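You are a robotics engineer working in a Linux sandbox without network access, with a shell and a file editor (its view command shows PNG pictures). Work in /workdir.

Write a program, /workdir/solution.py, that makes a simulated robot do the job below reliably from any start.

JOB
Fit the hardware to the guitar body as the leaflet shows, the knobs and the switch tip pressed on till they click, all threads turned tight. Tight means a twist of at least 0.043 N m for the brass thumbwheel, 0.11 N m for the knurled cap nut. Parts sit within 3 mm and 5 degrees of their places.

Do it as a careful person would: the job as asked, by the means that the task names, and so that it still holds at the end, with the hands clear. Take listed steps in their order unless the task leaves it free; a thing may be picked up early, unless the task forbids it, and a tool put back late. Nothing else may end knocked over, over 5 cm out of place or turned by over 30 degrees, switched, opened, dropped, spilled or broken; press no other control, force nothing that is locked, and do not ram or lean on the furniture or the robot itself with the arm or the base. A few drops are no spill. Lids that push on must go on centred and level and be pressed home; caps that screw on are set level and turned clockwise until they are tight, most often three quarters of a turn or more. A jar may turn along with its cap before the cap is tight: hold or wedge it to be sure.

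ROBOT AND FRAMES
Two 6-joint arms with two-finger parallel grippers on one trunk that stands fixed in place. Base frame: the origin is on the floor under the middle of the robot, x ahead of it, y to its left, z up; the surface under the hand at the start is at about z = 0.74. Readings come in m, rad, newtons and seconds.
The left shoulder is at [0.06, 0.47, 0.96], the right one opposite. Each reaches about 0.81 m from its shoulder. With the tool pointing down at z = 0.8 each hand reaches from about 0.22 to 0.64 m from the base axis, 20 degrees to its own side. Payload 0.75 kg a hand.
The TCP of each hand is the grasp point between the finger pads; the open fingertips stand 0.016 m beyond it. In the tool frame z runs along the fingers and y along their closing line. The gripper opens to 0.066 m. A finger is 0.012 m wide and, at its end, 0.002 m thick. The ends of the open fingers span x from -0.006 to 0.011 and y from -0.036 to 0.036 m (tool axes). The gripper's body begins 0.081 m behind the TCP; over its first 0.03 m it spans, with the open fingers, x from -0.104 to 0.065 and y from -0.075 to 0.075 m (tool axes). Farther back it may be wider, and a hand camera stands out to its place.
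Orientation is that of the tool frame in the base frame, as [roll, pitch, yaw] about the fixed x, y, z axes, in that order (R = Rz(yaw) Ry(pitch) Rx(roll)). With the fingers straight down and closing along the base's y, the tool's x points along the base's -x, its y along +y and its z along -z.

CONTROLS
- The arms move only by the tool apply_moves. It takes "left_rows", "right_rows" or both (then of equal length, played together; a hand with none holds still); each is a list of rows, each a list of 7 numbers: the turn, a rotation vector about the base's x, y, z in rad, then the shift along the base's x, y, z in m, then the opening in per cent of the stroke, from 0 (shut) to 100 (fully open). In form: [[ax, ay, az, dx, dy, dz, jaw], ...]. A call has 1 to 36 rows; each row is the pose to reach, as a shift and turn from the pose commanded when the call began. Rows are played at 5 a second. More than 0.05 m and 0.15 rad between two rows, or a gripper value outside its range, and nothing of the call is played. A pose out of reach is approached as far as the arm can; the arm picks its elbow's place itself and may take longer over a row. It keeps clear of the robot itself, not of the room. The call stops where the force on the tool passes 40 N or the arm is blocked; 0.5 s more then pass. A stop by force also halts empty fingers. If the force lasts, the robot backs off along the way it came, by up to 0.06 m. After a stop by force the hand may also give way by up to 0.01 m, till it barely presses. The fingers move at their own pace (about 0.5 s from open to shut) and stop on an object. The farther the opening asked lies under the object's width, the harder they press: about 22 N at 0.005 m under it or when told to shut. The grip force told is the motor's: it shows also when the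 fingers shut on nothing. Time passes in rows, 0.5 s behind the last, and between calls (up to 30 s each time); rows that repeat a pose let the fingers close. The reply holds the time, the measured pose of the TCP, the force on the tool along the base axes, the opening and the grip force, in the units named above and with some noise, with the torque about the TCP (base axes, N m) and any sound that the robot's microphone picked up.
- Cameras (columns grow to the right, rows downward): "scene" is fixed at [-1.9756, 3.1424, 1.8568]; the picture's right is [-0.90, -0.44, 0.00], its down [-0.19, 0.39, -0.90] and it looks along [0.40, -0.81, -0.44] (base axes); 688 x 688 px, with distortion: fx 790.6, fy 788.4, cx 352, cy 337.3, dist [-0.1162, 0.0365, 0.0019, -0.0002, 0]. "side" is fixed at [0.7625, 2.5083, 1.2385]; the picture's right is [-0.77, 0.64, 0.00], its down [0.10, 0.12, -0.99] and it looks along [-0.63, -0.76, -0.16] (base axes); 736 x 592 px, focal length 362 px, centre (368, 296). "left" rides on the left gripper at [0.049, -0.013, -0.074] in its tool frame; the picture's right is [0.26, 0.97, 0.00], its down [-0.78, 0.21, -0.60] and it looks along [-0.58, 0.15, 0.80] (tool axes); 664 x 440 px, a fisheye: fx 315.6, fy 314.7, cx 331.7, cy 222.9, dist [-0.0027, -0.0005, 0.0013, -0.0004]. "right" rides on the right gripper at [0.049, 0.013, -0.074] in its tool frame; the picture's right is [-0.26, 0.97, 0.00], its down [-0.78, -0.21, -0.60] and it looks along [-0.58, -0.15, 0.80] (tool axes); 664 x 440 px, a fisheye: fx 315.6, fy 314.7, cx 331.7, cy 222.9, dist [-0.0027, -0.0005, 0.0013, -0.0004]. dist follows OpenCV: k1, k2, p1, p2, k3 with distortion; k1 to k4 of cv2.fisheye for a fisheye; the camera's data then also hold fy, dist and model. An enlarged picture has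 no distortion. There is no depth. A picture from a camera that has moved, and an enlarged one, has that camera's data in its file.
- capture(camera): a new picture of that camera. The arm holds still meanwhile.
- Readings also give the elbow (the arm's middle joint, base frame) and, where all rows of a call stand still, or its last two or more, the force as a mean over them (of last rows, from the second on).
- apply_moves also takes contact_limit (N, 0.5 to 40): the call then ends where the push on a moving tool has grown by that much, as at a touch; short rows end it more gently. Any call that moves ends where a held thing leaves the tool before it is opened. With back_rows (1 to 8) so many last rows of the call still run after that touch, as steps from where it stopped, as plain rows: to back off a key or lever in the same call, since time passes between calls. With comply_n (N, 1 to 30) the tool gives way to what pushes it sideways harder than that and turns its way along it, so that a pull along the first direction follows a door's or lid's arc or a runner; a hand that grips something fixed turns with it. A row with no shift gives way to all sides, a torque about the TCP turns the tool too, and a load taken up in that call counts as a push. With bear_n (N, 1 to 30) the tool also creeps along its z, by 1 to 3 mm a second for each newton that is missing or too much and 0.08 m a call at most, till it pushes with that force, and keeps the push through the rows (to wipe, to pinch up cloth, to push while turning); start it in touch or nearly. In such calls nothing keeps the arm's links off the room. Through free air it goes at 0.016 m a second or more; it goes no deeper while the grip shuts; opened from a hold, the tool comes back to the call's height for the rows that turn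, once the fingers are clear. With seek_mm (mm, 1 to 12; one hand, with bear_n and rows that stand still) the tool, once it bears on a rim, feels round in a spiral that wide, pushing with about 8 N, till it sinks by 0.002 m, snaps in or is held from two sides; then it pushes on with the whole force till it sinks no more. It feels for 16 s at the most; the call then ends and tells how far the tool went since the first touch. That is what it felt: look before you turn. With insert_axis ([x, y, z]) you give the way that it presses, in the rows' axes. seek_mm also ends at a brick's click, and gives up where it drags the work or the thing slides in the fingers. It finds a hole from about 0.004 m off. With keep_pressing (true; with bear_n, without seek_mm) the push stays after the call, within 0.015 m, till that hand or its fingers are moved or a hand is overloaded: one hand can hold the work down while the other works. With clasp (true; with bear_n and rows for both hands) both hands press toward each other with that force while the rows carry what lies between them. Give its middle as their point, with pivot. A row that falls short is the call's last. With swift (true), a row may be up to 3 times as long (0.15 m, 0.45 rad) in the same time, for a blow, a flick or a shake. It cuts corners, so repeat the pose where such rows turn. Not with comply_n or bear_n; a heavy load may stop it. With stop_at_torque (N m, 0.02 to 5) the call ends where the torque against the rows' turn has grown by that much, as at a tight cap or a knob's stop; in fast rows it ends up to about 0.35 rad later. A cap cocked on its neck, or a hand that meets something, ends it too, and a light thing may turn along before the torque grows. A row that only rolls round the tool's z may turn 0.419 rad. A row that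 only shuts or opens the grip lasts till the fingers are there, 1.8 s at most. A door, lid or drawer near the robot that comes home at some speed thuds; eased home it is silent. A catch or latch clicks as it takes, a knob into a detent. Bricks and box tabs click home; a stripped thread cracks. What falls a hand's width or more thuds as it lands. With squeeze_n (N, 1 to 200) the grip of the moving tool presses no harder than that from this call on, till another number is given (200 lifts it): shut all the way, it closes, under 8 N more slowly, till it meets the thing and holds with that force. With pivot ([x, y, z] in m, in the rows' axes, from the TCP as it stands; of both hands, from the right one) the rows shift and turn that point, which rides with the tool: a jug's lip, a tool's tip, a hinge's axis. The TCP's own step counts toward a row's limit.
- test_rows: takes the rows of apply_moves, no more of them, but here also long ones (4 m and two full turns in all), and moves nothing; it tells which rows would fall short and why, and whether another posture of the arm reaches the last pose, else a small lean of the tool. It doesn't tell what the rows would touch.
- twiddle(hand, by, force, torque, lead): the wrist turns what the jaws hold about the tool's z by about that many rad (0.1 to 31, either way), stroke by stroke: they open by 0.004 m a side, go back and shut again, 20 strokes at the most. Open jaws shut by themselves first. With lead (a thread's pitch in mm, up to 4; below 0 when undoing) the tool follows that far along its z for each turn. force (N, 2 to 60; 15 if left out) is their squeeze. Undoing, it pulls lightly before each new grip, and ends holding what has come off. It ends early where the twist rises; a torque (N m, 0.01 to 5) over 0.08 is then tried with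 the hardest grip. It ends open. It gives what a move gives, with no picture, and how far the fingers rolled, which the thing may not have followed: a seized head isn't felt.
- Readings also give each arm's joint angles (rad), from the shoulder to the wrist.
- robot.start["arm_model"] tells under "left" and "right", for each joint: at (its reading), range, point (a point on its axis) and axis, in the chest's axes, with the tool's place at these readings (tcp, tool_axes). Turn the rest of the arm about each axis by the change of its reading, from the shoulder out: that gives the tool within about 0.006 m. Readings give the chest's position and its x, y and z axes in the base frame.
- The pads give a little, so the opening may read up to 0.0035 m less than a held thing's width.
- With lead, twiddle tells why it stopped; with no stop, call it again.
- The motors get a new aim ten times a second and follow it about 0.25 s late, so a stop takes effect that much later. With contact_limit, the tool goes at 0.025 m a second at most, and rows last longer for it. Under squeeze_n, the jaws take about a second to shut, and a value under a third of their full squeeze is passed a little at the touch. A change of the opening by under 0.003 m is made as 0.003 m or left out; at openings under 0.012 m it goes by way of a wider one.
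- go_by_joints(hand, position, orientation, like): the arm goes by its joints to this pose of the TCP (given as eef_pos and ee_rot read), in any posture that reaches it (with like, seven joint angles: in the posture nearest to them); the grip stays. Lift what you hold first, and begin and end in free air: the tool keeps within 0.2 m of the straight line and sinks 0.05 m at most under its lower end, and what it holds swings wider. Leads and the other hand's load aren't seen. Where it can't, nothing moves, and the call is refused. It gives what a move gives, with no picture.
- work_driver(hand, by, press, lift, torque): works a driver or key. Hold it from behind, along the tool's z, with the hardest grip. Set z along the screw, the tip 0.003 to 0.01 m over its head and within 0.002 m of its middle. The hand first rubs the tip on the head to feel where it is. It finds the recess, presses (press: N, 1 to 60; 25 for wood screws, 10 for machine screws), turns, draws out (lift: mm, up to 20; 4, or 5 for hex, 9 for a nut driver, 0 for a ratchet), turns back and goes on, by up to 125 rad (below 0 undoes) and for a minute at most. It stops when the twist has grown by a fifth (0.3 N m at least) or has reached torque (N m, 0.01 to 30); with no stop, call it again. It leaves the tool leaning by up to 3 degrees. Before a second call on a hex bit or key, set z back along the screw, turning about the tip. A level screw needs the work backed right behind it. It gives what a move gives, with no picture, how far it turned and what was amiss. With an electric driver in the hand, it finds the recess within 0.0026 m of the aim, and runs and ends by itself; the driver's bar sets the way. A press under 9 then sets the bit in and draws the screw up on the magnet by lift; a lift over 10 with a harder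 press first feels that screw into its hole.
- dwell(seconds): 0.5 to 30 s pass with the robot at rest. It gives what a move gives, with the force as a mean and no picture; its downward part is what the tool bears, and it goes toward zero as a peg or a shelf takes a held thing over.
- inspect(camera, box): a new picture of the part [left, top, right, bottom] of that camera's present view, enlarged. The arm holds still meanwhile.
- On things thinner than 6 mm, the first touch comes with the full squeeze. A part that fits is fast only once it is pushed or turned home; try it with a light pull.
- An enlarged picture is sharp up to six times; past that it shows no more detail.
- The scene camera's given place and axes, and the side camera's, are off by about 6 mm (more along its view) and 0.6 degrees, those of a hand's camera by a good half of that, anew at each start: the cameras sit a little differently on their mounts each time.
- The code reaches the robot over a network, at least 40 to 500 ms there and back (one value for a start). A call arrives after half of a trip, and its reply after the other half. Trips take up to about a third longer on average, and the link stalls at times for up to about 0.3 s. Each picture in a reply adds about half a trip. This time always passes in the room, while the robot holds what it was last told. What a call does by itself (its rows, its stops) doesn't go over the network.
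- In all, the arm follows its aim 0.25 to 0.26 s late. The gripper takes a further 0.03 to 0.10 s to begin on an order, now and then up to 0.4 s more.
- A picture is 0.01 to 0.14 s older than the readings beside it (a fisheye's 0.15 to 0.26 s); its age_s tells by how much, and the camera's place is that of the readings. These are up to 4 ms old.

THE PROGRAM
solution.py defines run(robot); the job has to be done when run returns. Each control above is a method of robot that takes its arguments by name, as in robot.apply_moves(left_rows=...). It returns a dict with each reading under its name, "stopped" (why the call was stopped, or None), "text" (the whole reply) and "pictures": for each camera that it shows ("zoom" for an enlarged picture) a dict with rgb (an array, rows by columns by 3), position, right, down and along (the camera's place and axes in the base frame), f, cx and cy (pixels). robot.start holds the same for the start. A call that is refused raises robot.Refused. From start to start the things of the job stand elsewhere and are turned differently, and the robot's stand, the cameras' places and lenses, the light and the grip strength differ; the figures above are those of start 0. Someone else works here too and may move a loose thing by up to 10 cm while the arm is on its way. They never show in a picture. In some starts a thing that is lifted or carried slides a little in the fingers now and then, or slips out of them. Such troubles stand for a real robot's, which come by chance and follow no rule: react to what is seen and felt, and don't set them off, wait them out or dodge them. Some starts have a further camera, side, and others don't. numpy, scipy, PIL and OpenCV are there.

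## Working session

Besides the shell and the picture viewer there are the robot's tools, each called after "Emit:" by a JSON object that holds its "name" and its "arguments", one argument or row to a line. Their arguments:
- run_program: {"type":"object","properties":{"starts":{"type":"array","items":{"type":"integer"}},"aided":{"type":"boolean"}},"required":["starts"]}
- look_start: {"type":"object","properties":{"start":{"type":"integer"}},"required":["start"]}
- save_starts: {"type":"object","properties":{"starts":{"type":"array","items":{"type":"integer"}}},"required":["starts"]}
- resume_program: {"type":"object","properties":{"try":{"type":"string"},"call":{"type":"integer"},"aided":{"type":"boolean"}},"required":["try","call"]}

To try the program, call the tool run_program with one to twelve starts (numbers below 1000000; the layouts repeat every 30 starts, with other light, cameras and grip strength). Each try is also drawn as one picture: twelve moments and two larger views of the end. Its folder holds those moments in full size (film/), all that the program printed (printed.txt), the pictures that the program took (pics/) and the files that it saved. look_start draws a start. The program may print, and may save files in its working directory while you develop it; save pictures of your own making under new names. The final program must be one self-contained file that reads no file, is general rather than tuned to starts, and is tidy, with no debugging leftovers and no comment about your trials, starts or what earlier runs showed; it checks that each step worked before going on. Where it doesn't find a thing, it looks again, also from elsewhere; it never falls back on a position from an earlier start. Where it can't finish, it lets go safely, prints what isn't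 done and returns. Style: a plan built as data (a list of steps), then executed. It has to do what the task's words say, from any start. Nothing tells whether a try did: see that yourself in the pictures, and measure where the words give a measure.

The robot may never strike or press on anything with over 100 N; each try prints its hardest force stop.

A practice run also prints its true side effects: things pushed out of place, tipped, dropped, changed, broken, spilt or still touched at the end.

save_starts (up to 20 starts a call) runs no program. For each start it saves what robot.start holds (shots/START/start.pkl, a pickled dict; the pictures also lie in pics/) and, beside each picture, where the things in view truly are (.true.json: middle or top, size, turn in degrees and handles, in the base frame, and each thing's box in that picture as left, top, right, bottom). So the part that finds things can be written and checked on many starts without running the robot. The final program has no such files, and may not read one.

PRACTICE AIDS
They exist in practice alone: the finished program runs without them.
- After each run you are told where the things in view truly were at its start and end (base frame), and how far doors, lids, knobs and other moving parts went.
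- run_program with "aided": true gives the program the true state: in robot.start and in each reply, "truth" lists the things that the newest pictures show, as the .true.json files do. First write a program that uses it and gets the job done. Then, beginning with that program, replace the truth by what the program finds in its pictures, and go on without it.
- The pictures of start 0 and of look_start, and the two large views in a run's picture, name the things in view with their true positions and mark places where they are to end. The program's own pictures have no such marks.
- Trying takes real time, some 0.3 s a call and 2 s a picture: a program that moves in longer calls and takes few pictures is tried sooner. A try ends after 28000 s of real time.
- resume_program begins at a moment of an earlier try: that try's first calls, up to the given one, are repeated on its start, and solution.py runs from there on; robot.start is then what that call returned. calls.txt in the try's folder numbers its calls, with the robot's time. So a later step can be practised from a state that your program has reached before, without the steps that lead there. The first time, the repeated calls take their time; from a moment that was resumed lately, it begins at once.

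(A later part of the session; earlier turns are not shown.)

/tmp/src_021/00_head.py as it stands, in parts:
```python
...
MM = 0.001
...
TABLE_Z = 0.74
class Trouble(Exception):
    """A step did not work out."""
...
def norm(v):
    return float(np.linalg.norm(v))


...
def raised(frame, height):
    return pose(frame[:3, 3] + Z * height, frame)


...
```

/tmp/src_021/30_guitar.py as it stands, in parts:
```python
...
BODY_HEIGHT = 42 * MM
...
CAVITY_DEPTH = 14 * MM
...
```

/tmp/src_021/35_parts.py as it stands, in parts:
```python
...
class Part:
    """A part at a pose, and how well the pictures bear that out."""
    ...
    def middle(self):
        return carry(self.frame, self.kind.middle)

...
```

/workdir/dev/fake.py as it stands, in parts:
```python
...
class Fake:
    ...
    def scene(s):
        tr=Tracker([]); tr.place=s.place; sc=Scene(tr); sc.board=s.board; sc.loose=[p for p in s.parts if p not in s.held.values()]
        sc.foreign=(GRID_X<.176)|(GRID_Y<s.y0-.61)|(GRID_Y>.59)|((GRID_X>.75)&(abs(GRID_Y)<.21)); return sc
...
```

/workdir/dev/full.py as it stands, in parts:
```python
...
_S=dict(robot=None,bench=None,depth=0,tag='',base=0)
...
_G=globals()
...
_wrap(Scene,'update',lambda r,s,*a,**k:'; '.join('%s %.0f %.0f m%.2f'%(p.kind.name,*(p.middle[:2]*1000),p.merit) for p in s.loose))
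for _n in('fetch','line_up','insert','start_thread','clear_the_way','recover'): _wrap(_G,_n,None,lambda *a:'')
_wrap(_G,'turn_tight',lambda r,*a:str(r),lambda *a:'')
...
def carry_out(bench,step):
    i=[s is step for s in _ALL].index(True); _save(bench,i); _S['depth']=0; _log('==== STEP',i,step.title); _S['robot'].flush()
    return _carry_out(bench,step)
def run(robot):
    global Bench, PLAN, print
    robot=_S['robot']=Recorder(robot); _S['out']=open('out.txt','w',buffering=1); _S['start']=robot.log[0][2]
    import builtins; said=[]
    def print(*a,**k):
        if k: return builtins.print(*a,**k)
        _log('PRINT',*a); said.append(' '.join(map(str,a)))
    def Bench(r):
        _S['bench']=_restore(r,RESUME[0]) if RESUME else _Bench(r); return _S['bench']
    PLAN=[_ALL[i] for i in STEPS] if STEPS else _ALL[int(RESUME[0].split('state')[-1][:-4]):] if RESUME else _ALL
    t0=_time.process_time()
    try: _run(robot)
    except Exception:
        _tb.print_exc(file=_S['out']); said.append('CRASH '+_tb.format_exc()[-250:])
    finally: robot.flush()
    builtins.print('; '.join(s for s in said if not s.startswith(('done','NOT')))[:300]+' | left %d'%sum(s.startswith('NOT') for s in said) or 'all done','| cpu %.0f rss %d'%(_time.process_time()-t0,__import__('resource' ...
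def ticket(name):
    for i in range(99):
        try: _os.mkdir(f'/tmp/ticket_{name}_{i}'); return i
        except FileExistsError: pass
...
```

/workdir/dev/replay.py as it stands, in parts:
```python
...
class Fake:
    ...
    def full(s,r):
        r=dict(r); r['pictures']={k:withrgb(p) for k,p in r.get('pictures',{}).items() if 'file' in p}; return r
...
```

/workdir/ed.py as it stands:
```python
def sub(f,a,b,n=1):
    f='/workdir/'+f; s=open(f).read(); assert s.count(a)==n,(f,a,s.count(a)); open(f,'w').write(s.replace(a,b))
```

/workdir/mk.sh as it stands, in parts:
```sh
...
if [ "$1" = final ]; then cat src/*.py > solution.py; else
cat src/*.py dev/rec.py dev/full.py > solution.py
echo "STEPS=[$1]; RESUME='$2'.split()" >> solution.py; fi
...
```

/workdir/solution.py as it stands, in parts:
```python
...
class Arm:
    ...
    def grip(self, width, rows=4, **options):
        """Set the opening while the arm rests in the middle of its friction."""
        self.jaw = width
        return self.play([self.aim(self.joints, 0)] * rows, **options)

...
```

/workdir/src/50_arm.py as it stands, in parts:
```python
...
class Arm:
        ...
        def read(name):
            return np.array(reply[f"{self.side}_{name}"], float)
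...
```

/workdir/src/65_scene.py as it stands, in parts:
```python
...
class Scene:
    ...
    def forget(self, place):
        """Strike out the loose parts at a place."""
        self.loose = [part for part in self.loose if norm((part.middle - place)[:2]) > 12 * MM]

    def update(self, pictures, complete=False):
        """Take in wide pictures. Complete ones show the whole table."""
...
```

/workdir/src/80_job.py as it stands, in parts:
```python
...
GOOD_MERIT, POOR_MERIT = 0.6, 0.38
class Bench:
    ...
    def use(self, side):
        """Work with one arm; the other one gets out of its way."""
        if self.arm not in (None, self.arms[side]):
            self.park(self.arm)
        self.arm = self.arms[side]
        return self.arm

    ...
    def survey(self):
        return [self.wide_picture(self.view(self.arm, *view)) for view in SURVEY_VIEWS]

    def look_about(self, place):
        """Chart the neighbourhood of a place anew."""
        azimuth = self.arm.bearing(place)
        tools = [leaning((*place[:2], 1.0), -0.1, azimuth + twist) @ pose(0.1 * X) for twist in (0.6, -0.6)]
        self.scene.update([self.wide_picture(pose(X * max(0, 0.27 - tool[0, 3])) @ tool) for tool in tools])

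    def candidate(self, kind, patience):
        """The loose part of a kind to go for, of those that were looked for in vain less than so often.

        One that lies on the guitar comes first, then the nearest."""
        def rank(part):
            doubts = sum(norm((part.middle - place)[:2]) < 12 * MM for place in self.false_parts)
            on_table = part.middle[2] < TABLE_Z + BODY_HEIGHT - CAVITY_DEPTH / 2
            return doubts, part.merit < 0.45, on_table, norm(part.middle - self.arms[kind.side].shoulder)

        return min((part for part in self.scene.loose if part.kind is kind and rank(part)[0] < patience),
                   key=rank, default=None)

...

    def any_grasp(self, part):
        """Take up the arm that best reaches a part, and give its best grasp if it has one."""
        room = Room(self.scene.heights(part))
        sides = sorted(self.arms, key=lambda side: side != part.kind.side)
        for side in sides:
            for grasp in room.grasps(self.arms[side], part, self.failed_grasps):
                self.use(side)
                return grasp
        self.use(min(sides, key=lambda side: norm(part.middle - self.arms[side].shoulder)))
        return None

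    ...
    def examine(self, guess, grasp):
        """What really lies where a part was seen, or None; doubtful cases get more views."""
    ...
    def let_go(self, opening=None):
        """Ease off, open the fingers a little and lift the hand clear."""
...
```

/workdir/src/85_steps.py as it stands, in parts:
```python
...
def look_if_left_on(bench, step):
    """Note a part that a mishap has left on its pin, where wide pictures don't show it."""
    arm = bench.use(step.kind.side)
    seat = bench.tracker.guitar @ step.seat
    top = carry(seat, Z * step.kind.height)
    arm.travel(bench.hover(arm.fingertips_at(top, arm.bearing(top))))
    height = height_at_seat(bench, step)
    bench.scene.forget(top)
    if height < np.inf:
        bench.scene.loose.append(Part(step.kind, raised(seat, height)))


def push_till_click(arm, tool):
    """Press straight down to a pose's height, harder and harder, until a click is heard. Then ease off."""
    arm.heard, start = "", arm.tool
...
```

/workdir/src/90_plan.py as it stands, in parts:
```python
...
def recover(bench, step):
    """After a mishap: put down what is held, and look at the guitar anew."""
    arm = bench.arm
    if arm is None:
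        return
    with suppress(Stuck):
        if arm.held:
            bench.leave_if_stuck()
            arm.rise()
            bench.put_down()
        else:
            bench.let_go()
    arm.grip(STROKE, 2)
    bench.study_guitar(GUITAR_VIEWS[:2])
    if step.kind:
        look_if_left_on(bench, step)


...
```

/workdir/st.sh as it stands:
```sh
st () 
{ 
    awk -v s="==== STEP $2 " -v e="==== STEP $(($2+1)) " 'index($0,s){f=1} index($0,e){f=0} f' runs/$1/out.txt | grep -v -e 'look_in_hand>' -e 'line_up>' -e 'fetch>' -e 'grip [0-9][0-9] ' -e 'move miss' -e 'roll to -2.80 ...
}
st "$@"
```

```bash
cd /workdir && python3 - <<'E'
from ed import sub
s=open('src/80_job.py').read()
a=s.index('    def candidate('); b=s.index('    def any_grasp(')
s=s[:a]+'''    def candidate(self, kind):
        """The loose part of a kind to go for: of sure ones that on the guitar or the nearest, else the surest."""
        def rank(part):
            misses = sum(norm((part.middle - place)[:2]) < 12 * MM for place in self.false_parts)
            on_table = part.middle[2] < TABLE_Z + BODY_HEIGHT - CAVITY_DEPTH / 2
            distance = norm(part.middle - self.arms[kind.side].shoulder)
            return max(0, GOOD_MERIT - part.merit + 0.2 * misses), on_table, distance

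        return min((part for part in self.scene.loose if part.kind is kind), key=rank, default=None)

    def find(self, kind, choose):
        """A loose part of a kind, examined closely. choose(part) gives the grasp to look from, if any."""
        for side in sorted(self.arms, key=lambda side: side != kind.side) * 2:
            for guess in islice(iter(lambda: self.candidate(kind), None), 3):
                part = self.examine(guess, choose(guess))
                if part is None:
                    self.false_parts.append(guess.middle)
                    self.look_about(guess.middle)
                elif part.kind is kind:
                    return part
            self.use(side)
            self.scene.update(self.survey())
        raise Trouble(f"no {kind.name} can be found")

'''+s[b:]
open('src/80_job.py','w').write(s)
sub('src/85_steps.py','''    """Note a part that a mishap has left on its pin, where wide pictures don't show it."""''','''    """Note a part that a mishap has left at its place, where wide pictures may not show it."""''')
sub('src/85_steps.py','''    bench.scene.forget(top)
    if height < np.inf:
        bench.scene.loose.append(Part(step.kind, raised(seat, height)))
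''','''    if height < np.inf:
        bench.scene.forget(top)
        bench.scene.loose.append(Part(step.kind, raised(seat, height)))
    elif not step.kind.round:
        bench.scene.loose.append(Part(step.kind, seat, 0.5))
''')
sub('src/90_plan.py','''put down what is held, and look at the guitar anew."""''','''put down what is held, and look at the guitar and the loose parts anew."""''')
sub('src/90_plan.py','''    if step.kind:
        look_if_left_on''','''    if step.kind:
        bench.scene.update(bench.survey())
        look_if_left_on''')
E
OMP_NUM_THREADS=1 python3 t49.py; cat src/55_chart.py
```

```text
2 [-0.2 -0.4 -0.3 -0.4 -0.4 -0.2 -0.3 -0.5  0.6 -0.5  4.  -0.1 -0.1 -0.3 -0.2 -0.2 -0.5 -0.3  0.6 -0.3 -1. ]
3 [-0.3  0.9 -0.8 -0.7 -0.9 -0.2 -0.7 -1.1 -0.6 -0.6  2.1 -0.6 -0.6 -0.6 -0.3 -0.3 -0.7 -0.9 -0.3 -1. ]
4 [-0.5  0.3  0.2  0.9  0.8  0.9  1.1  0.6  0.7 -0.2  0.4  inf -0.2  0.2 -1.8  0.3  0.2  0.7  1.   0.6]
5 [-0.1 -0.8 -0.6 -0.9 -0.6 -0.5 -0.4 -0.6 -1.   inf -0.1  0.  -0.6  0.2 -0.6 -0.1  0.3 -0.6 -0.4 -0.7  0.2 -1.2]
6 [-0.1 -0.1  0.   0.3  0.   0.2  0.1 -0.2  0.1 -0.1 -0.3  0.3  0.1 -0.3 -0.3  0.  -0.4 -0.  -0.3]
7 [-0.7 -0.2 -0.9 -1.6 -0.2 -0.7 -0.5 -0.5 -0.4 -0.6 -0.8 -0.7 -0.7 -0.1 -1.1 -1.5 -0.  -0.1]
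8 [ 0.3  0.2  0.3  0.1  0.1 -0.6  0.8  2.   0.5 -0.3 -3.9  1.   0.8 -0.6  0.2  0.6  0.3  0.3  0.1  1.1]
9 [-0.7 -0.8 -1.1  0.2 -0.7 -0.8 -1.7 -0.2  0.8  0.4  0.5 -0.4 -0.4 -2.   0.2 -0.8  0.2]
10 [ 0.6 -0.9 -1.7 -1.7 -1.4  0.  -1.5 -1.   1.7  1.5 -1.4 -1.  -0.7 -1.  -0.5 -1.1  0.6 -0.4]
11 [-0.3 -0.6  0.2  0.6  inf  0.9  0.4  0.5  1.   1.2  1.1]
12 [ 0.2  0.6  1.   0.8  0.5 -0.3  0.9  1.1  1.   0.5 -0.2 -0.1]
# ---------------------------------------------------------------- the table from above

CELL = 2 * MM
GRID_X, GRID_Y = np.meshgrid(np.arange(0.12, 0.92, CELL), np.arange(-0.74, 0.74, CELL), indexing="ij")
GRID_CORNER = np.array([GRID_X[0, 0], GRID_Y[0, 0]])
CORNERS = np.array([(1, 1), (-1, 1), (-1, -1), (1, -1)])
BOARD_OUTLINE = CORNERS * (72, 58) * MM
BOARD_HEIGHT = 10 * MM
IN_ZONE = (abs(GRID_Y) < 0.62) & (GRID_X > 0.16) & (GRID_X < 0.9)


def cells_of(points):
    """Row and column of the cells under points, kept within the grid."""
    index = np.round((np.asarray(points)[..., :2] - GRID_CORNER) / CELL).astype(int)
    return tuple(np.moveaxis(np.clip(index, 0, np.array(GRID_X.shape) - 1), -1, 0))


def painted(layer, polygon, value=1, corner=GRID_CORNER):
    """Fill a polygon on a layer whose first cell lies at the corner."""
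    points = np.round((polygon[:, 1::-1] - corner[::-1]) / CELL * 16).astype(np.int32)
    return cv2.fillPoly(layer, [points], value, shift=4)


def footprint(polygon, margin=0.0):
    return grown(painted(np.zeros(GRID_X.shape, np.uint8), polygon), margin) > 0


def grown(layer, margin):
    size = 2 * int(round(margin / CELL)) + 1
    return cv2.dilate(layer, cv2.getStructuringElement(cv2.MORPH_ELLIPSE, (size, size)))


def shadow(solid):
    """The outline of a convex solid from above."""
    return solid[cv2.convexHull(np.float32(solid[:, :2]), returnPoints=False).ravel(), :2]


def placed(outline, frame):
    return outline @ frame[:2, :2].T + frame[:2, 3]


class Chart:
    """How much of each colour pictures show at each cell, at the heights given for the cells."""

    def __init__(self, pictures, heights):
        points = np.stack(np.broadcast_arrays(GRID_X, GRID_Y, heights), -1).reshape(-1, 3)
        total = np.zeros(GRID_X.shape, np.float32)
        self.shares = {colour: total.copy() for colour in COLOURS}
        for picture in pictures:
            seen, pixels = picture.sight(points)
            distance = np.linalg.norm(points - picture.camera[:3, 3], axis=1)
            weight = np.float32(seen * (0.3 / distance) ** 6).reshape(total.shape)
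            total += weight
            smooth = cv2.GaussianBlur(picture.image, (0, 0), 0.7)
            for colour, share in colour_shares(smooth, picture.cloth).items():
                self.shares[colour] += weight * picture.colours(pixels.reshape(*total.shape, 2), share)
        self.seen = total > 0.01
        for share in self.shares.values():
            share *= self.seen / (total + 1e-9)

    def matches(self, colours, outline, yaws, free, gap, stride=1, seen=0.8):
        """Places on free cells where colours fill an outline and end there: rows of merit, x, y, yaw."""
        layer = np.dstack([sum(self.shares[colour] for colour in colours), np.float32(self.seen)])
        blur = max(3, int(np.ptp(outline, axis=0).min() / 3 / CELL))
        likely = free & (cv2.blur(layer[..., 0], (blur, blur)) > 0.3)
        centres = np.argwhere(likely[::stride, ::stride])[:30000] * stride
        if not len(centres):
            return np.zeros((0, 4))
        count = int((np.linalg.norm(outline, axis=1).max() + gap) / CELL) + 5
        inside = painted(np.zeros((2 * count + 1,) * 2, np.uint8), outline, 1, np.full(2, -count * CELL))
        probes = [np.argwhere(mask) - count
                  for mask in (inside, grown(inside, gap + 6 * MM) - grown(inside, gap))]
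        probes = [np.random.default_rng(0).permutation(cells)[:160 * stride] for cells in probes]
        merits = []
        for yaw in yaws:
            means = []
            for cells, least in zip(probes, (seen, seen / 2)):
                spots = np.float32(centres[:, None] + placed(cells, flat_pose(0, 0, 0, yaw)))
                share, known = cv2.remap(layer, spots[..., 1], spots[..., 0], cv2.INTER_NEAREST).mean(1).T
                means.append(share / np.maximum(known, least))
            merits.append(means[0] - means[1])
        rows = np.c_[np.max(merits, 0), GRID_CORNER + CELL * centres, np.take(yaws, np.argmax(merits, 0))]
        return rows[np.argsort(-rows[:, 0])]

    def parts(self, floor, free, shallow):
        """The parts on the free cells, big ones first. Black ones are looked for on shallow cells only."""
        found, free = [], free.copy()
        for kinds in LOOKALIKES:
            cells = free & shallow if kinds[0].colours == ["black"] else free
            rows = [(*row, kind) for kind in kinds for row in self.matches(
                kind.colours, shadow(kind.solid), [0] if kind.round else around(60)[:30], cells,
                kind.height / 5)]
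            for merit, x, y, yaw, kind in sorted(rows, key=lambda row: -row[0]):
                if merit > (0.3 if kind.round else 0.5) and free[cells_of((x, y))]:
                    part = Part(kind, flat_pose(x, y, floor[cells_of((x, y))], yaw), merit)
                    if kind.crest:
                        yellow = self.shares["gold"] + self.shares["board"] + self.shares["cream"]
                        saddles = yellow[footprint(shadow(part.solid))].mean()
                        part.kind = BRIDGE if saddles > 0.15 else TAILPIECE
                    found.append(part)
                    free &= ~footprint(shadow(part.solid), 3 * MM + kind.height / 3)
        return found

    def foreign(self, known):
        """The cells of things that are too big or too far out to be parts, apart from known ones."""
        strange = np.uint8((self.shares["cloth"] < 0.3) & ~known)
        strange = cv2.morphologyEx(strange, cv2.MORPH_OPEN, np.ones((7, 7), np.uint8))
        _, labels, sizes, _ = cv2.connectedComponentsWithStats(strange)
        big = sizes[labels, cv2.CC_STAT_AREA] * CELL ** 2 > 0.015
        return (strange > 0) & (big | np.isin(labels, labels[~IN_ZONE]))
```

```bash
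cd /workdir && python3 - <<'E'
from ed import sub
sub('src/80_job.py','max(0, GOOD_MERIT - part.merit + 0.2 * misses)','max(0, GOOD_MERIT - part.merit) + 0.15 * misses')
sub('dev/full.py',"""    return _carry_out(bench,step)
""","""    _S['fault']=FAULTS and step.kind and FAULTS[(i+_S['ticket'])%len(FAULTS)]
    return _carry_out(bench,step)
FAULTS=''
def _fault(mode):
    if _S.get('fault')==mode: _S['fault']=None; return True
def _inject(name,mode,act,first=False):
    old=_G[name]
    def new(b,step):
        if first and _fault(mode): raise Trouble('F'+mode)
        r=old(b,step)
        if _fault(mode): act(b); raise Trouble('F'+mode)
        return r
    _G[name]=new
def _drop(b):
    a=b.arm; a.held=None; a.grip(a.width+12*MM,4)
_inject('insert','A',lambda b:b.let_go()); _inject('start_thread','A',lambda b:b.let_go()); _inject('line_up','B',_drop); _inject('fetch','C',None,True)
""")
sub('dev/full.py',"""    import builtins; said=[]
""","""    import builtins; said=[]; _S['ticket']=FAULTS and ticket(BATCH); print0=builtins.print(_S['ticket'],end=' ')
""")
sub('dev/full.py',"""'clear_the_way','recover')""","""'clear_the_way','recover','look_if_left_on')""")
sub('dev/full.py',"""said.append(' '.join(map(str,a)))""","""said.append(' '.join(map(str,a))[-60:] if a[-1][-4:-1]!=': F' else a[-1][-2:])
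        if a[0]=='done:': said.pop()
        if a[0]=='NOT done:': said[-1]='NOT'""")
E
./mk.sh; OMP_NUM_THREADS=1 timeout 200 python3 dev/fake.py 3 5 | tail -3; echo "FAULTS='ABC'; BATCH='f1'" >> solution.py; python3 -m py_compile solution.py
```

```text
3 t765 n418 cpu17 yaw-32 put knob 430,-444 || []
5 t813 n449 cpu30 yaw-40 put cap nut 392,-392; put black pickup 444,474; put cap nut 392,-392 || []
```

Emit:
{"name": "run_program", "arguments": {
  "starts": [1,2,3,4,5,6],
  "aided": true
}}

```text
start 1: the program ran to its end; ended at 1204 s after 853 calls; force stops 0; side effects: none; picture: runs/023_start1/film.png
truly, at the start (base frame, m): cream pickup middle [0.287, 0.2, 0.753], turned 12.0 degrees; black pickup middle [0.503, 0.465, 0.753], turned -135.0 degrees; bridge middle [0.305, 0.323, 0.747], turned -40.0 degrees; stop tailpiece middle [0.601, 0.327, 0.747], turned -76.0 degrees; brass thumbwheel middle [0.6, -0.289, 0.759], turned 65.0 degrees; brass thumbwheel middle [0.581, -0.329, 0.759], turned 65.0 degrees; knurled cap nut middle [0.374, -0.191, 0.747], turned 99.0 degrees; knurled cap nut middle [0.475, -0.452, 0.747], turned -74.0 degrees; control knob middle [0.415, -0.286, 0.748], turned 178.0 degrees; control knob middle [0.344, -0.281, 0.748], turned -2.0 degrees; switch tip middle [0.516, -0.393, 0.748], turned -106.0 degrees
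truly, at the end (base frame, m): cream pickup middle [0.287, 0.2, 0.753], turned 12.0 degrees; black pickup middle [0.503, 0.465, 0.753], turned -135.0 degrees; bridge middle [0.305, 0.323, 0.747], turned -40.0 degrees; stop tailpiece middle [0.601, 0.327, 0.747], turned -76.0 degrees; brass thumbwheel middle [0.336, -0.043, 0.794], turned -140.0 degrees; brass thumbwheel middle [0.336, -0.043, 0.787], turned 38.0 degrees; knurled cap nut middle [0.428, -0.4, 0.747], turned 65.0 degrees; knurled cap nut middle [0.475, -0.452, 0.747], turned -74.0 degrees; control knob middle [0.415, -0.286, 0.748], turned 178.0 degrees; control knob middle [0.344, -0.281, 0.748], turned -2.0 degrees; switch tip middle [0.516, -0.393, 0.748], turned -106.0 degrees; pole piece middle [0.225, 0.673, 0.758], turned 90.0 degrees; pole piece middle [0.225, 0.701, 0.758], turned 90.0 degrees; wound coil middle [0.31, 0.705, 0.747], turned -86.0 degrees; pickup cover middle [0.4, 0.7, 0.752], turned -93.0 degrees; drilled block middle [0.225, 0.715, 0.747], turned -90.0 degrees
2 FB; thumbwheel onto the near post: the thumbwheel is not home; thumbwheel onto the near post: the thumbwheel is not home; thumbwheel onto the near post: the thumbwheel is not home | left 11 | cpu 125 rss 232

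start 2: the program ran to its end; ended at 1271 s after 888 calls; force stops 0; side effects: none; picture: runs/023_start2/film.png
truly, at the start (base frame, m): cream pickup middle [0.556, 0.294, 0.753], turned 72.0 degrees; black pickup middle [0.411, 0.407, 0.753], turned 43.0 degrees; bridge middle [0.609, 0.378, 0.747], turned -112.0 degrees; stop tailpiece middle [0.704, 0.432, 0.747], turned -28.0 degrees; brass thumbwheel middle [0.462, -0.292, 0.759], turned 96.0 degrees; brass thumbwheel middle [0.467, -0.337, 0.759], turned 96.0 degrees; knurled cap nut middle [0.439, -0.408, 0.749], turned -86.0 degrees; knurled cap nut middle [0.683, -0.329, 0.747], turned 115.0 degrees; control knob middle [0.461, -0.506, 0.748], turned -10.0 degrees; control knob middle [0.617, -0.252, 0.748], turned 91.0 degrees; switch tip middle [0.634, -0.431, 0.748], turned 148.0 degrees; peg board middle [0.497, -0.333, 0.75], turned -84.0 degrees; guitar body middle [0.568, -0.014, 0.773], turned -90.0 degrees
truly, at the end (base frame, m): cream pickup middle [0.556, 0.294, 0.753], turned 72.0 degrees; black pickup middle [0.411, 0.407, 0.753], turned 43.0 degrees; bridge middle [0.363, -0.061, 0.797], turned -124.0 degrees; stop tailpiece middle [0.516, 0.466, 0.747], turned -91.0 degrees; brass thumbwheel middle [0.393, -0.083, 0.787], turned 136.0 degrees; brass thumbwheel middle [0.332, -0.041, 0.787], turned 148.0 degrees; knurled cap nut middle [0.439, -0.408, 0.749], turned -86.0 degrees; knurled cap nut middle [0.683, -0.329, 0.747], turned 115.0 degrees; control knob middle [0.461, -0.506, 0.748], turned -10.0 degrees; control knob middle [0.383, -0.375, 0.748], turned 33.0 degrees; switch tip middle [0.634, -0.431, 0.748], turned 148.0 degrees; peg board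 middle [0.496, -0.334, 0.75], turned -83.0 degrees; pole piece middle [0.225, 0.673, 0.758], turned 90.0 degrees; pole piece middle [0.225, 0.701, 0.758], turned 90.0 degrees; wound coil middle [0.31, 0.705, 0.747], turned -86.0 degrees; pickup cover middle [0.4, 0.7, 0.752], turned -93.0 degrees
3 FC; FA; FB; FC; tailpiece onto the studs: the tailpiece can't be picked up; tailpiece onto the studs: the tailpiece can't be picked up; tailpiece onto the studs: the tailpiece can't be picked up | left 8 | cpu 224 rss 241

start 3: the program ran to its end; ended at 1138 s after 785 calls; force stops 0; side effects: none; picture: runs/023_start3/film.png
truly, at the start (base frame, m): cream pickup middle [0.317, 0.316, 0.753], turned 6.0 degrees; black pickup middle [0.48, 0.377, 0.753], turned -27.0 degrees; bridge middle [0.715, 0.301, 0.747], turned 69.0 degrees; stop tailpiece middle [0.596, 0.29, 0.747], turned 64.0 degrees; brass thumbwheel middle [0.457, -0.285, 0.759], turned 92.0 degrees; brass thumbwheel middle [0.459, -0.33, 0.759], turned 92.0 degrees; knurled cap nut middle [0.569, -0.453, 0.747], turned -107.0 degrees; knurled cap nut middle [0.378, -0.395, 0.747], turned -8.0 degrees; control knob middle [0.337, -0.273, 0.748], turned 95.0 degrees; control knob middle [0.751, -0.282, 0.748], turned -81.0 degrees; switch tip middle [0.572, -0.318, 0.748], turned -158.0 degrees; guitar body middle [0.568, -0.014, 0.773], turned -90.0 degrees; peg board middle [0.489, -0.328, 0.75], turned -88.0 degrees
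truly, at the end (base frame, m): cream pickup middle [0.317, 0.316, 0.753], turned 6.0 degrees; black pickup middle [0.48, 0.377, 0.753], turned -27.0 degrees; bridge middle [0.384, 0.43, 0.747], turned 83.0 degrees; stop tailpiece middle [0.596, 0.29, 0.747], turned 64.0 degrees; brass thumbwheel middle [0.395, -0.081, 0.787], turned 97.0 degrees; brass thumbwheel middle [0.335, -0.039, 0.787], turned 142.0 degrees; knurled cap nut middle [0.569, -0.453, 0.747], turned -107.0 degrees; knurled cap nut middle [0.378, -0.395, 0.747], turned -8.0 degrees; control knob middle [0.337, -0.273, 0.748], turned 95.0 degrees; control knob middle [0.751, -0.282, 0.748], turned -81.0 degrees; switch tip middle [0.572, -0.318, 0.748], turned -158.0 degrees; peg board middle [0.488, -0.329, 0.75], turned -88.0 degrees; pole piece middle [0.225, 0.673, 0.758], turned 90.0 degrees; pole piece middle [0.225, 0.701, 0.758], turned 90.0 degrees; wound coil middle [0.31, 0.705, 0.747], turned -86.0 degrees; pickup cover middle [0.4, 0.7, 0.752], turned -93.0 degrees
1 FA; FB; FC; bridge onto the posts: the bridge can't be picked up; bridge onto the posts: the bridge can't be picked up; bridge onto the posts: the bridge can't be picked up | left 9 | cpu 216 rss 236

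start 4: the program ran to its end; ended at 888 s after 636 calls; force stops 0; side effects: none; picture: runs/023_start4/film.png
truly, at the start (base frame, m): cream pickup middle [0.643, 0.292, 0.753], turned -70.0 degrees; black pickup middle [0.356, 0.238, 0.753], turned -128.0 degrees; bridge middle [0.556, 0.292, 0.747], turned 8.0 degrees; stop tailpiece middle [0.446, 0.441, 0.747], turned -109.0 degrees; brass thumbwheel middle [0.462, -0.293, 0.759], turned 94.0 degrees; brass thumbwheel middle [0.465, -0.338, 0.759], turned 94.0 degrees; knurled cap nut middle [0.7, -0.304, 0.747], turned 35.0 degrees; knurled cap nut middle [0.54, -0.395, 0.757], turned 7.0 degrees; control knob middle [0.39, -0.434, 0.748], turned -133.0 degrees; control knob middle [0.551, -0.465, 0.748], turned -1.0 degrees; switch tip middle [0.604, -0.398, 0.748], turned 70.0 degrees; guitar body middle [0.568, -0.014, 0.773], turned -90.0 degrees; peg board middle [0.495, -0.336, 0.75], turned -86.0 degrees
truly, at the end (base frame, m): cream pickup middle [0.643, 0.292, 0.753], turned -70.0 degrees; black pickup middle [0.392, 0.354, 0.753], turned -110.0 degrees; bridge middle [0.556, 0.292, 0.747], turned 8.0 degrees; stop tailpiece middle [0.446, 0.441, 0.747], turned -109.0 degrees; brass thumbwheel middle [0.383, -0.074, 0.8], turned 116.0 degrees; brass thumbwheel middle [0.322, -0.03, 0.787], turned 84.0 degrees; knurled cap nut middle [0.7, -0.304, 0.747], turned 35.0 degrees; knurled cap nut middle [0.54, -0.395, 0.757], turned 8.0 degrees; control knob middle [0.39, -0.434, 0.748], turned -133.0 degrees; control knob middle [0.551, -0.465, 0.748], turned -1.0 degrees; switch tip middle [0.604, -0.398, 0.748], turned 70.0 degrees; peg board middle [0.494, -0.337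, 0.75], turned -86.0 degrees; pole piece middle [0.225, 0.673, 0.758], turned 90.0 degrees; pole piece middle [0.225, 0.701, 0.758], turned 90.0 degrees; wound coil middle [0.31, 0.705, 0.747], turned -86.0 degrees; drilled block middle [0.225, 0.715, 0.747], turned -90.0 degrees
4 FA; FB; thumbwheel onto the far post: no thumbwheel can be found; thumbwheel onto the far post: no thumbwheel can be found; thumbwheel onto the far post: no thumbwheel can be found | left 10 | cpu 203 rss 243

start 5: the program ran to its end; ended at 1178 s after 748 calls; force stops 0; side effects: none; picture: runs/023_start5/film.png
truly, at the start (base frame, m): cream pickup middle [0.544, 0.28, 0.753], turned -69.0 degrees; black pickup middle [0.333, 0.08, 0.753], turned -26.0 degrees; bridge middle [0.453, 0.379, 0.747], turned 87.0 degrees; stop tailpiece middle [0.703, 0.252, 0.747], turned -110.0 degrees; brass thumbwheel middle [0.488, -0.408, 0.759], turned 99.0 degrees; brass thumbwheel middle [0.495, -0.453, 0.759], turned 99.0 degrees; knurled cap nut middle [0.359, -0.097, 0.747], turned -34.0 degrees; knurled cap nut middle [0.675, -0.388, 0.747], turned 130.0 degrees; control knob middle [0.63, -0.464, 0.748], turned 149.0 degrees; control knob middle [0.303, -0.378, 0.748], turned -167.0 degrees; switch tip middle [0.39, -0.3, 0.748], turned -167.0 degrees; guitar body middle [0.568, -0.064, 0.773], turned -90.0 degrees; peg board middle [0.524, -0.448, 0.75], turned -81.0 degrees
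truly, at the end (base frame, m): cream pickup middle [0.544, 0.28, 0.753], turned -69.0 degrees; black pickup middle [0.439, 0.475, 0.753], turned 91.0 degrees; bridge middle [0.453, 0.379, 0.747], turned 87.0 degrees; stop tailpiece middle [0.703, 0.252, 0.747], turned -110.0 degrees; brass thumbwheel middle [0.334, -0.044, 0.794], turned -141.0 degrees; brass thumbwheel middle [0.334, -0.044, 0.787], turned 82.0 degrees; knurled cap nut middle [0.399, -0.402, 0.747], turned -78.0 degrees; knurled cap nut middle [0.675, -0.388, 0.747], turned 130.0 degrees; control knob middle [0.63, -0.464, 0.748], turned 149.0 degrees; control knob middle [0.303, -0.378, 0.748], turned -167.0 degrees; switch tip middle [0.39, -0.3, 0.748], turned -167.0 degrees; pole piece middle [0.225, 0.623, 0.758], turned 90.0 degrees; pole piece middle [0.225, 0.651, 0.758], turned 90.0 degrees; peg board middle [0.524, -0.448, 0.75], turned -81.0 degrees; wound coil middle [0.31, 0.655, 0.747], turned -86.0 degrees; drilled block middle [0.225, 0.665, 0.747], turned -90.0 degrees
5 nto the near post: the thumbwheel slipped out of the fingers; FB; thumbwheel onto the near post: the thumbwheel is not home; thumbwheel onto the near post: the thumbwheel is not home | left 11 | cpu 127 rss 240

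start 6: the program ran to its end; ended at 1320 s after 822 calls; force stops 0; side effects: none; picture: runs/023_start6/film.png
truly, at the start (base frame, m): cream pickup middle [0.485, 0.281, 0.753], turned -18.0 degrees; black pickup middle [0.653, 0.301, 0.753], turned -157.0 degrees; bridge middle [0.603, 0.402, 0.747], turned 120.0 degrees; stop tailpiece middle [0.404, 0.41, 0.747], turned -93.0 degrees; brass thumbwheel middle [0.448, -0.288, 0.759], turned 101.0 degrees; brass thumbwheel middle [0.457, -0.332, 0.759], turned 101.0 degrees; knurled cap nut middle [0.633, -0.406, 0.747], turned -20.0 degrees; knurled cap nut middle [0.605, -0.297, 0.747], turned 167.0 degrees; control knob middle [0.639, -0.348, 0.748], turned -32.0 degrees; control knob middle [0.381, -0.302, 0.748], turned -154.0 degrees; switch tip middle [0.692, -0.259, 0.748], turned 103.0 degrees; peg board middle [0.487, -0.326, 0.75], turned -79.0 degrees; guitar body middle [0.568, -0.014, 0.773], turned -90.0 degrees
truly, at the end (base frame, m): cream pickup middle [0.485, 0.281, 0.753], turned -18.0 degrees; black pickup middle [0.653, 0.301, 0.753], turned -157.0 degrees; bridge middle [0.383, 0.316, 0.747], turned -116.0 degrees; stop tailpiece middle [0.404, 0.41, 0.747], turned -93.0 degrees; brass thumbwheel middle [0.407, -0.087, 0.787], turned 74.0 degrees; brass thumbwheel middle [0.345, -0.047, 0.787], turned 145.0 degrees; knurled cap nut middle [0.633, -0.406, 0.747], turned -20.0 degrees; knurled cap nut middle [0.605, -0.297, 0.747], turned 167.0 degrees; control knob middle [0.639, -0.348, 0.748], turned -32.0 degrees; switch tip middle [0.692, -0.259, 0.748], turned 103.0 degrees; peg board middle [0.486, -0.326, 0.75], turned -78.0 degrees; pole piece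 middle [0.225, 0.673, 0.758], turned 90.0 degrees; pole piece middle [0.225, 0.701, 0.758], turned 90.0 degrees; wound coil middle [0.31, 0.705, 0.747], turned -86.0 degrees; pickup cover middle [0.4, 0.7, 0.752], turned -93.0 degrees; drilled block middle [0.225, 0.715, 0.747], turned -90.0 degrees
0 FC; FA; FB; bridge onto the posts: the bridge can't be picked up; bridge onto the posts: the bridge can't be picked up; bridge onto the posts: the bridge can't be picked up | left 9 | cpu 234 rss 237
```

```bash
cd /workdir; bash st.sh 023_start3 4 200 | head -90
```

```text
 488.6 #326 ==== STEP 4 bridge onto the posts
 488.6 #326 PRINT bridge onto the posts: FC
 488.6 #326 recover> 
 494.5 #330 study_guitar> 
 498.3 #334 glance_at_guitar [ 0.4 -0.7 0.4] [-0.1 -0.1 -0.2] place [392.7 -26.2] 324.6 true [393.1 -21.5] -35
 501.6 #337 glance_at_guitar [-0.2 0. 0.5] [ 0.1 0. -0.1] place [392.5 -26.4] 324.5 true [393.1 -21.5] -35
 501.6 #337 survey> 
 516.1 #352 update knob 334 -278 m0.86; knob 748 -292 m0.86; cap nut 374 -402 m0.86; cap nut 562 -460 m0.82; switch tip 568 -326 m0.74; cap nut 640 266 m0.69; switch tip 636 114 m0.34; switch tip 470 
 516.1 #352 look_if_left_on> 
 528.0 #357 glance_at_guitar [-0.2 -0.2 0.2] [ 0.1 -0. -0. ] place [392.3 -26.7] 324.4 true [393.1 -21.5] -35
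 528.0 #358 seen_at_seat inf | true off [ 78.7 496.8] foot -42 tilt 0
 533.2 #362 glance_at_guitar [-1.2 -0.6 0. ] [-0. 0.2 0. ] place [391.9 -26.8] 324.4 true [393.1 -21.5] -35
 533.2 #363 seen_at_seat inf | true off [ 78.7 496.8] foot -42 tilt 0
 539.3 #367 glance_at_guitar [ 1. 0. -0.2] [-0. -0.1 -0.1] place [391.9 -26.7] 324.4 true [393.1 -21.5] -35
 539.3 #368 seen_at_seat inf | true off [ 78.7 496.8] foot -42 tilt 0
 539.3 #368 examine> bridge [718. 294. 744.5] tilt 0 head 156 m0.81 None
 545.6 #372 examine bridge [716.4 292.8 743.7] tilt 0 head 158 m1.27 | err [ 1.4 -8.2 -3.3] ttilt 0 tyaw 69.0
 545.6 #372 restage> 
 545.6 #372 pick> left bridge lean 36 twist 180 off 0
 554.8 #378 grip 0 -> F [-0.5 0. 0.5] w 12.9 
 556.4 #380 look_in_hand [ 7.1 -0.2 18.3] rot [ 0.1 36.6 0. ] m1.16
 556.4 #380 pick True
 556.4 #380 put_down> 
 568.2 #387 examine> bridge [390.7 424.2 744.4] tilt 0 head 172 m1.16 None
 575.0 #391 examine bridge [391.9 424.7 744.7] tilt 0 head 172 m1.43 | err [ 5.9 -5.3 -2.3] ttilt 0 tyaw 83.0
 575.0 #391 restage> 
 575.0 #391 pick> left bridge lean 0 twist 180 off 0
 582.5 #395 grip 0 -> F [-0.6 0. 0.1] w 12.9 
 584.2 #397 look_in_hand [ 2.5 -0. 16.3] rot [0.1 0.2 0. ] m1.32
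 584.2 #397 pick True
 584.2 #397 put_down> 
 590.8 #402 examine> bridge [391.4 423.9 744.7] tilt 0 head 173 m1.32 None
 593.2 #404 examine bridge [391.5 424.2 744.5] tilt 0 head 173 m1.45 | err [ 6.5 -4.8 -2.5] ttilt 0 tyaw 83.0
 593.2 #404 restage> 
 593.2 #404 pick> left bridge lean 0 twist 180 off 0
 602.6 #408 grip 0 -> F [ 0.9 0.8 -0.9] w 12.9 
 604.2 #410 look_in_hand [ 3.8 0. 16.5] rot [0.1 0.4 0. ] m1.32
 604.2 #410 pick True
 604.2 #410 put_down> 
 611.1 #415 examine> bridge [391.7 423.4 744.5] tilt 0 head 172 m1.32 None
 614.0 #417 examine bridge [391.8 423.6 744.8] tilt 0 head 172 m1.45 | err [ 5.8 -5.4 -2.2] ttilt 0 tyaw 83.0
 614.0 #417 restage> 
 614.0 #417 pick> left bridge lean 0 twist 180 off 0
 621.6 #421 grip 0 -> F [0.3 0.6 0. ] w 12.9 
 623.2 #423 look_in_hand [ 2.8 -0. 15.6] rot [0.1 0.5 0. ] m1.32
 623.2 #423 pick True
 623.2 #423 put_down> 
 630.1 #428 examine> bridge [392.3 423.7 745. ] tilt 0 head 173 m1.32 None
 632.8 #430 examine bridge [391.8 424.5 744.3] tilt 0 head 173 m1.45 | err [ 5.8 -5.5 -2.7] ttilt 0 tyaw 83.0
 632.8 #430 restage> 
 632.8 #430 pick> left bridge lean 0 twist 180 off 0
 640.8 #434 grip 0 -> F [0.6 0. 0. ] w 12.9 
 642.5 #436 look_in_hand [ 2. -0. 15.7] rot [0.1 0.2 0. ] m1.34
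 642.5 #436 pick True
 642.5 #436 put_down> 
 648.9 #441 examine> bridge [391.9 424.7 744.7] tilt 0 head 173 m1.34 None
 651.6 #443 examine bridge [391.7 425.1 744.5] tilt 0 head 172 m1.43 | err [ 5.7 -4.9 -2.5] ttilt 0 tyaw 83.0
 651.6 #443 restage> 
 651.6 #443 pick> left bridge lean 0 twist 180 off 0
 661.3 #448 grip 0 -> F [-0.9 0.6 0.2] w 12.9 
 662.9 #450 look_in_hand [ 2.6 -0. 16.1] rot [0.1 0.3 0. ] m1.37
 662.9 #450 pick True
 662.9 #450 put_down> 
 669.6 #455 examine> bridge [392.2 423.3 744.5] tilt 0 head 173 m1.37 None
 672.3 #457 examine bridge [392. 423.7 744.7] tilt 0 head 173 m1.43 | err [ 6. -5.3 -2.3] ttilt 0 tyaw 83.0
 672.3 #457 restage> 
 672.3 #457 pick> left bridge lean 0 twist 180 off 0
 681.1 #461 grip 0 -> F [-0.3 -0.3 0.4] w 13.1 
 682.7 #463 look_in_hand [ 2.5 -0. 15.7] rot [-0. 0.3 0. ] m1.35
 682.7 #463 pick True
 682.7 #463 put_down> 
 689.1 #468 examine> bridge [391.9 423.1 744.6] tilt 0 head 173 m1.35 None
 691.2 #470 examine bridge [391.7 423.2 744.5] tilt 0 head 173 m1.43 | err [ 5.7 -5.8 -2.5] ttilt 0 tyaw 83.0
 691.2 #470 restage> 
 691.2 #470 pick> left bridge lean 0 twist 180 off 0
 699.1 #474 grip 0 -> F [-1.8 1.5 0.2] w 12.9 
 700.7 #476 look_in_hand [ 3.3 -0. 16. ] rot [0.1 0.3 0. ] m1.35
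 700.7 #476 pick True
 700.7 #476 put_down> 
 707.6 #481 PRINT bridge onto the posts: the bridge can't be picked up
 707.6 #481 recover> 
 712.3 #485 study_guitar> 
 716.7 #489 glance_at_guitar [-0.4 0.2 0.4] [ 0.1 0.1 -0. ] place [391.9 -27.7] 324.5 true [393.1 -21.5] -35
 720.1 #492 glance_at_guitar [0.9 0.3 0.2] [ 0.1 -0.1 0.1] place [392.5 -27.8] 324.3 true [393.1 -21.5] -35
 720.1 #492 survey> 
 734.6 #507 update cream pickup 322 312 m0.90; black pickup 486 374 m0.80; tailpiece 598 284 m0.89; bridge 392 424 m0.83; knob 334 -278 m0.86; knob 748 -292 m0.86; cap nut 374 -402 m0.86; cap nut 562 
 734.6 #507 look_if_left_on> 
 743.0 #511 glance_at_guitar [-0.4 0.7 0.2] [0.1 0. 0. ] place [392.2 -27.3] 324.3 true [393.1 -21.5] -35
 743.0 #512 seen_at_seat inf | true off [-264.2 412.9] foot -42 tilt 0
 748.1 #516 glance_at_guitar [-1.2 -0. -0.2] [0. 0.2 0.2] place [392. -27.3] 324.3 true [393.1 -21.5] -35
```

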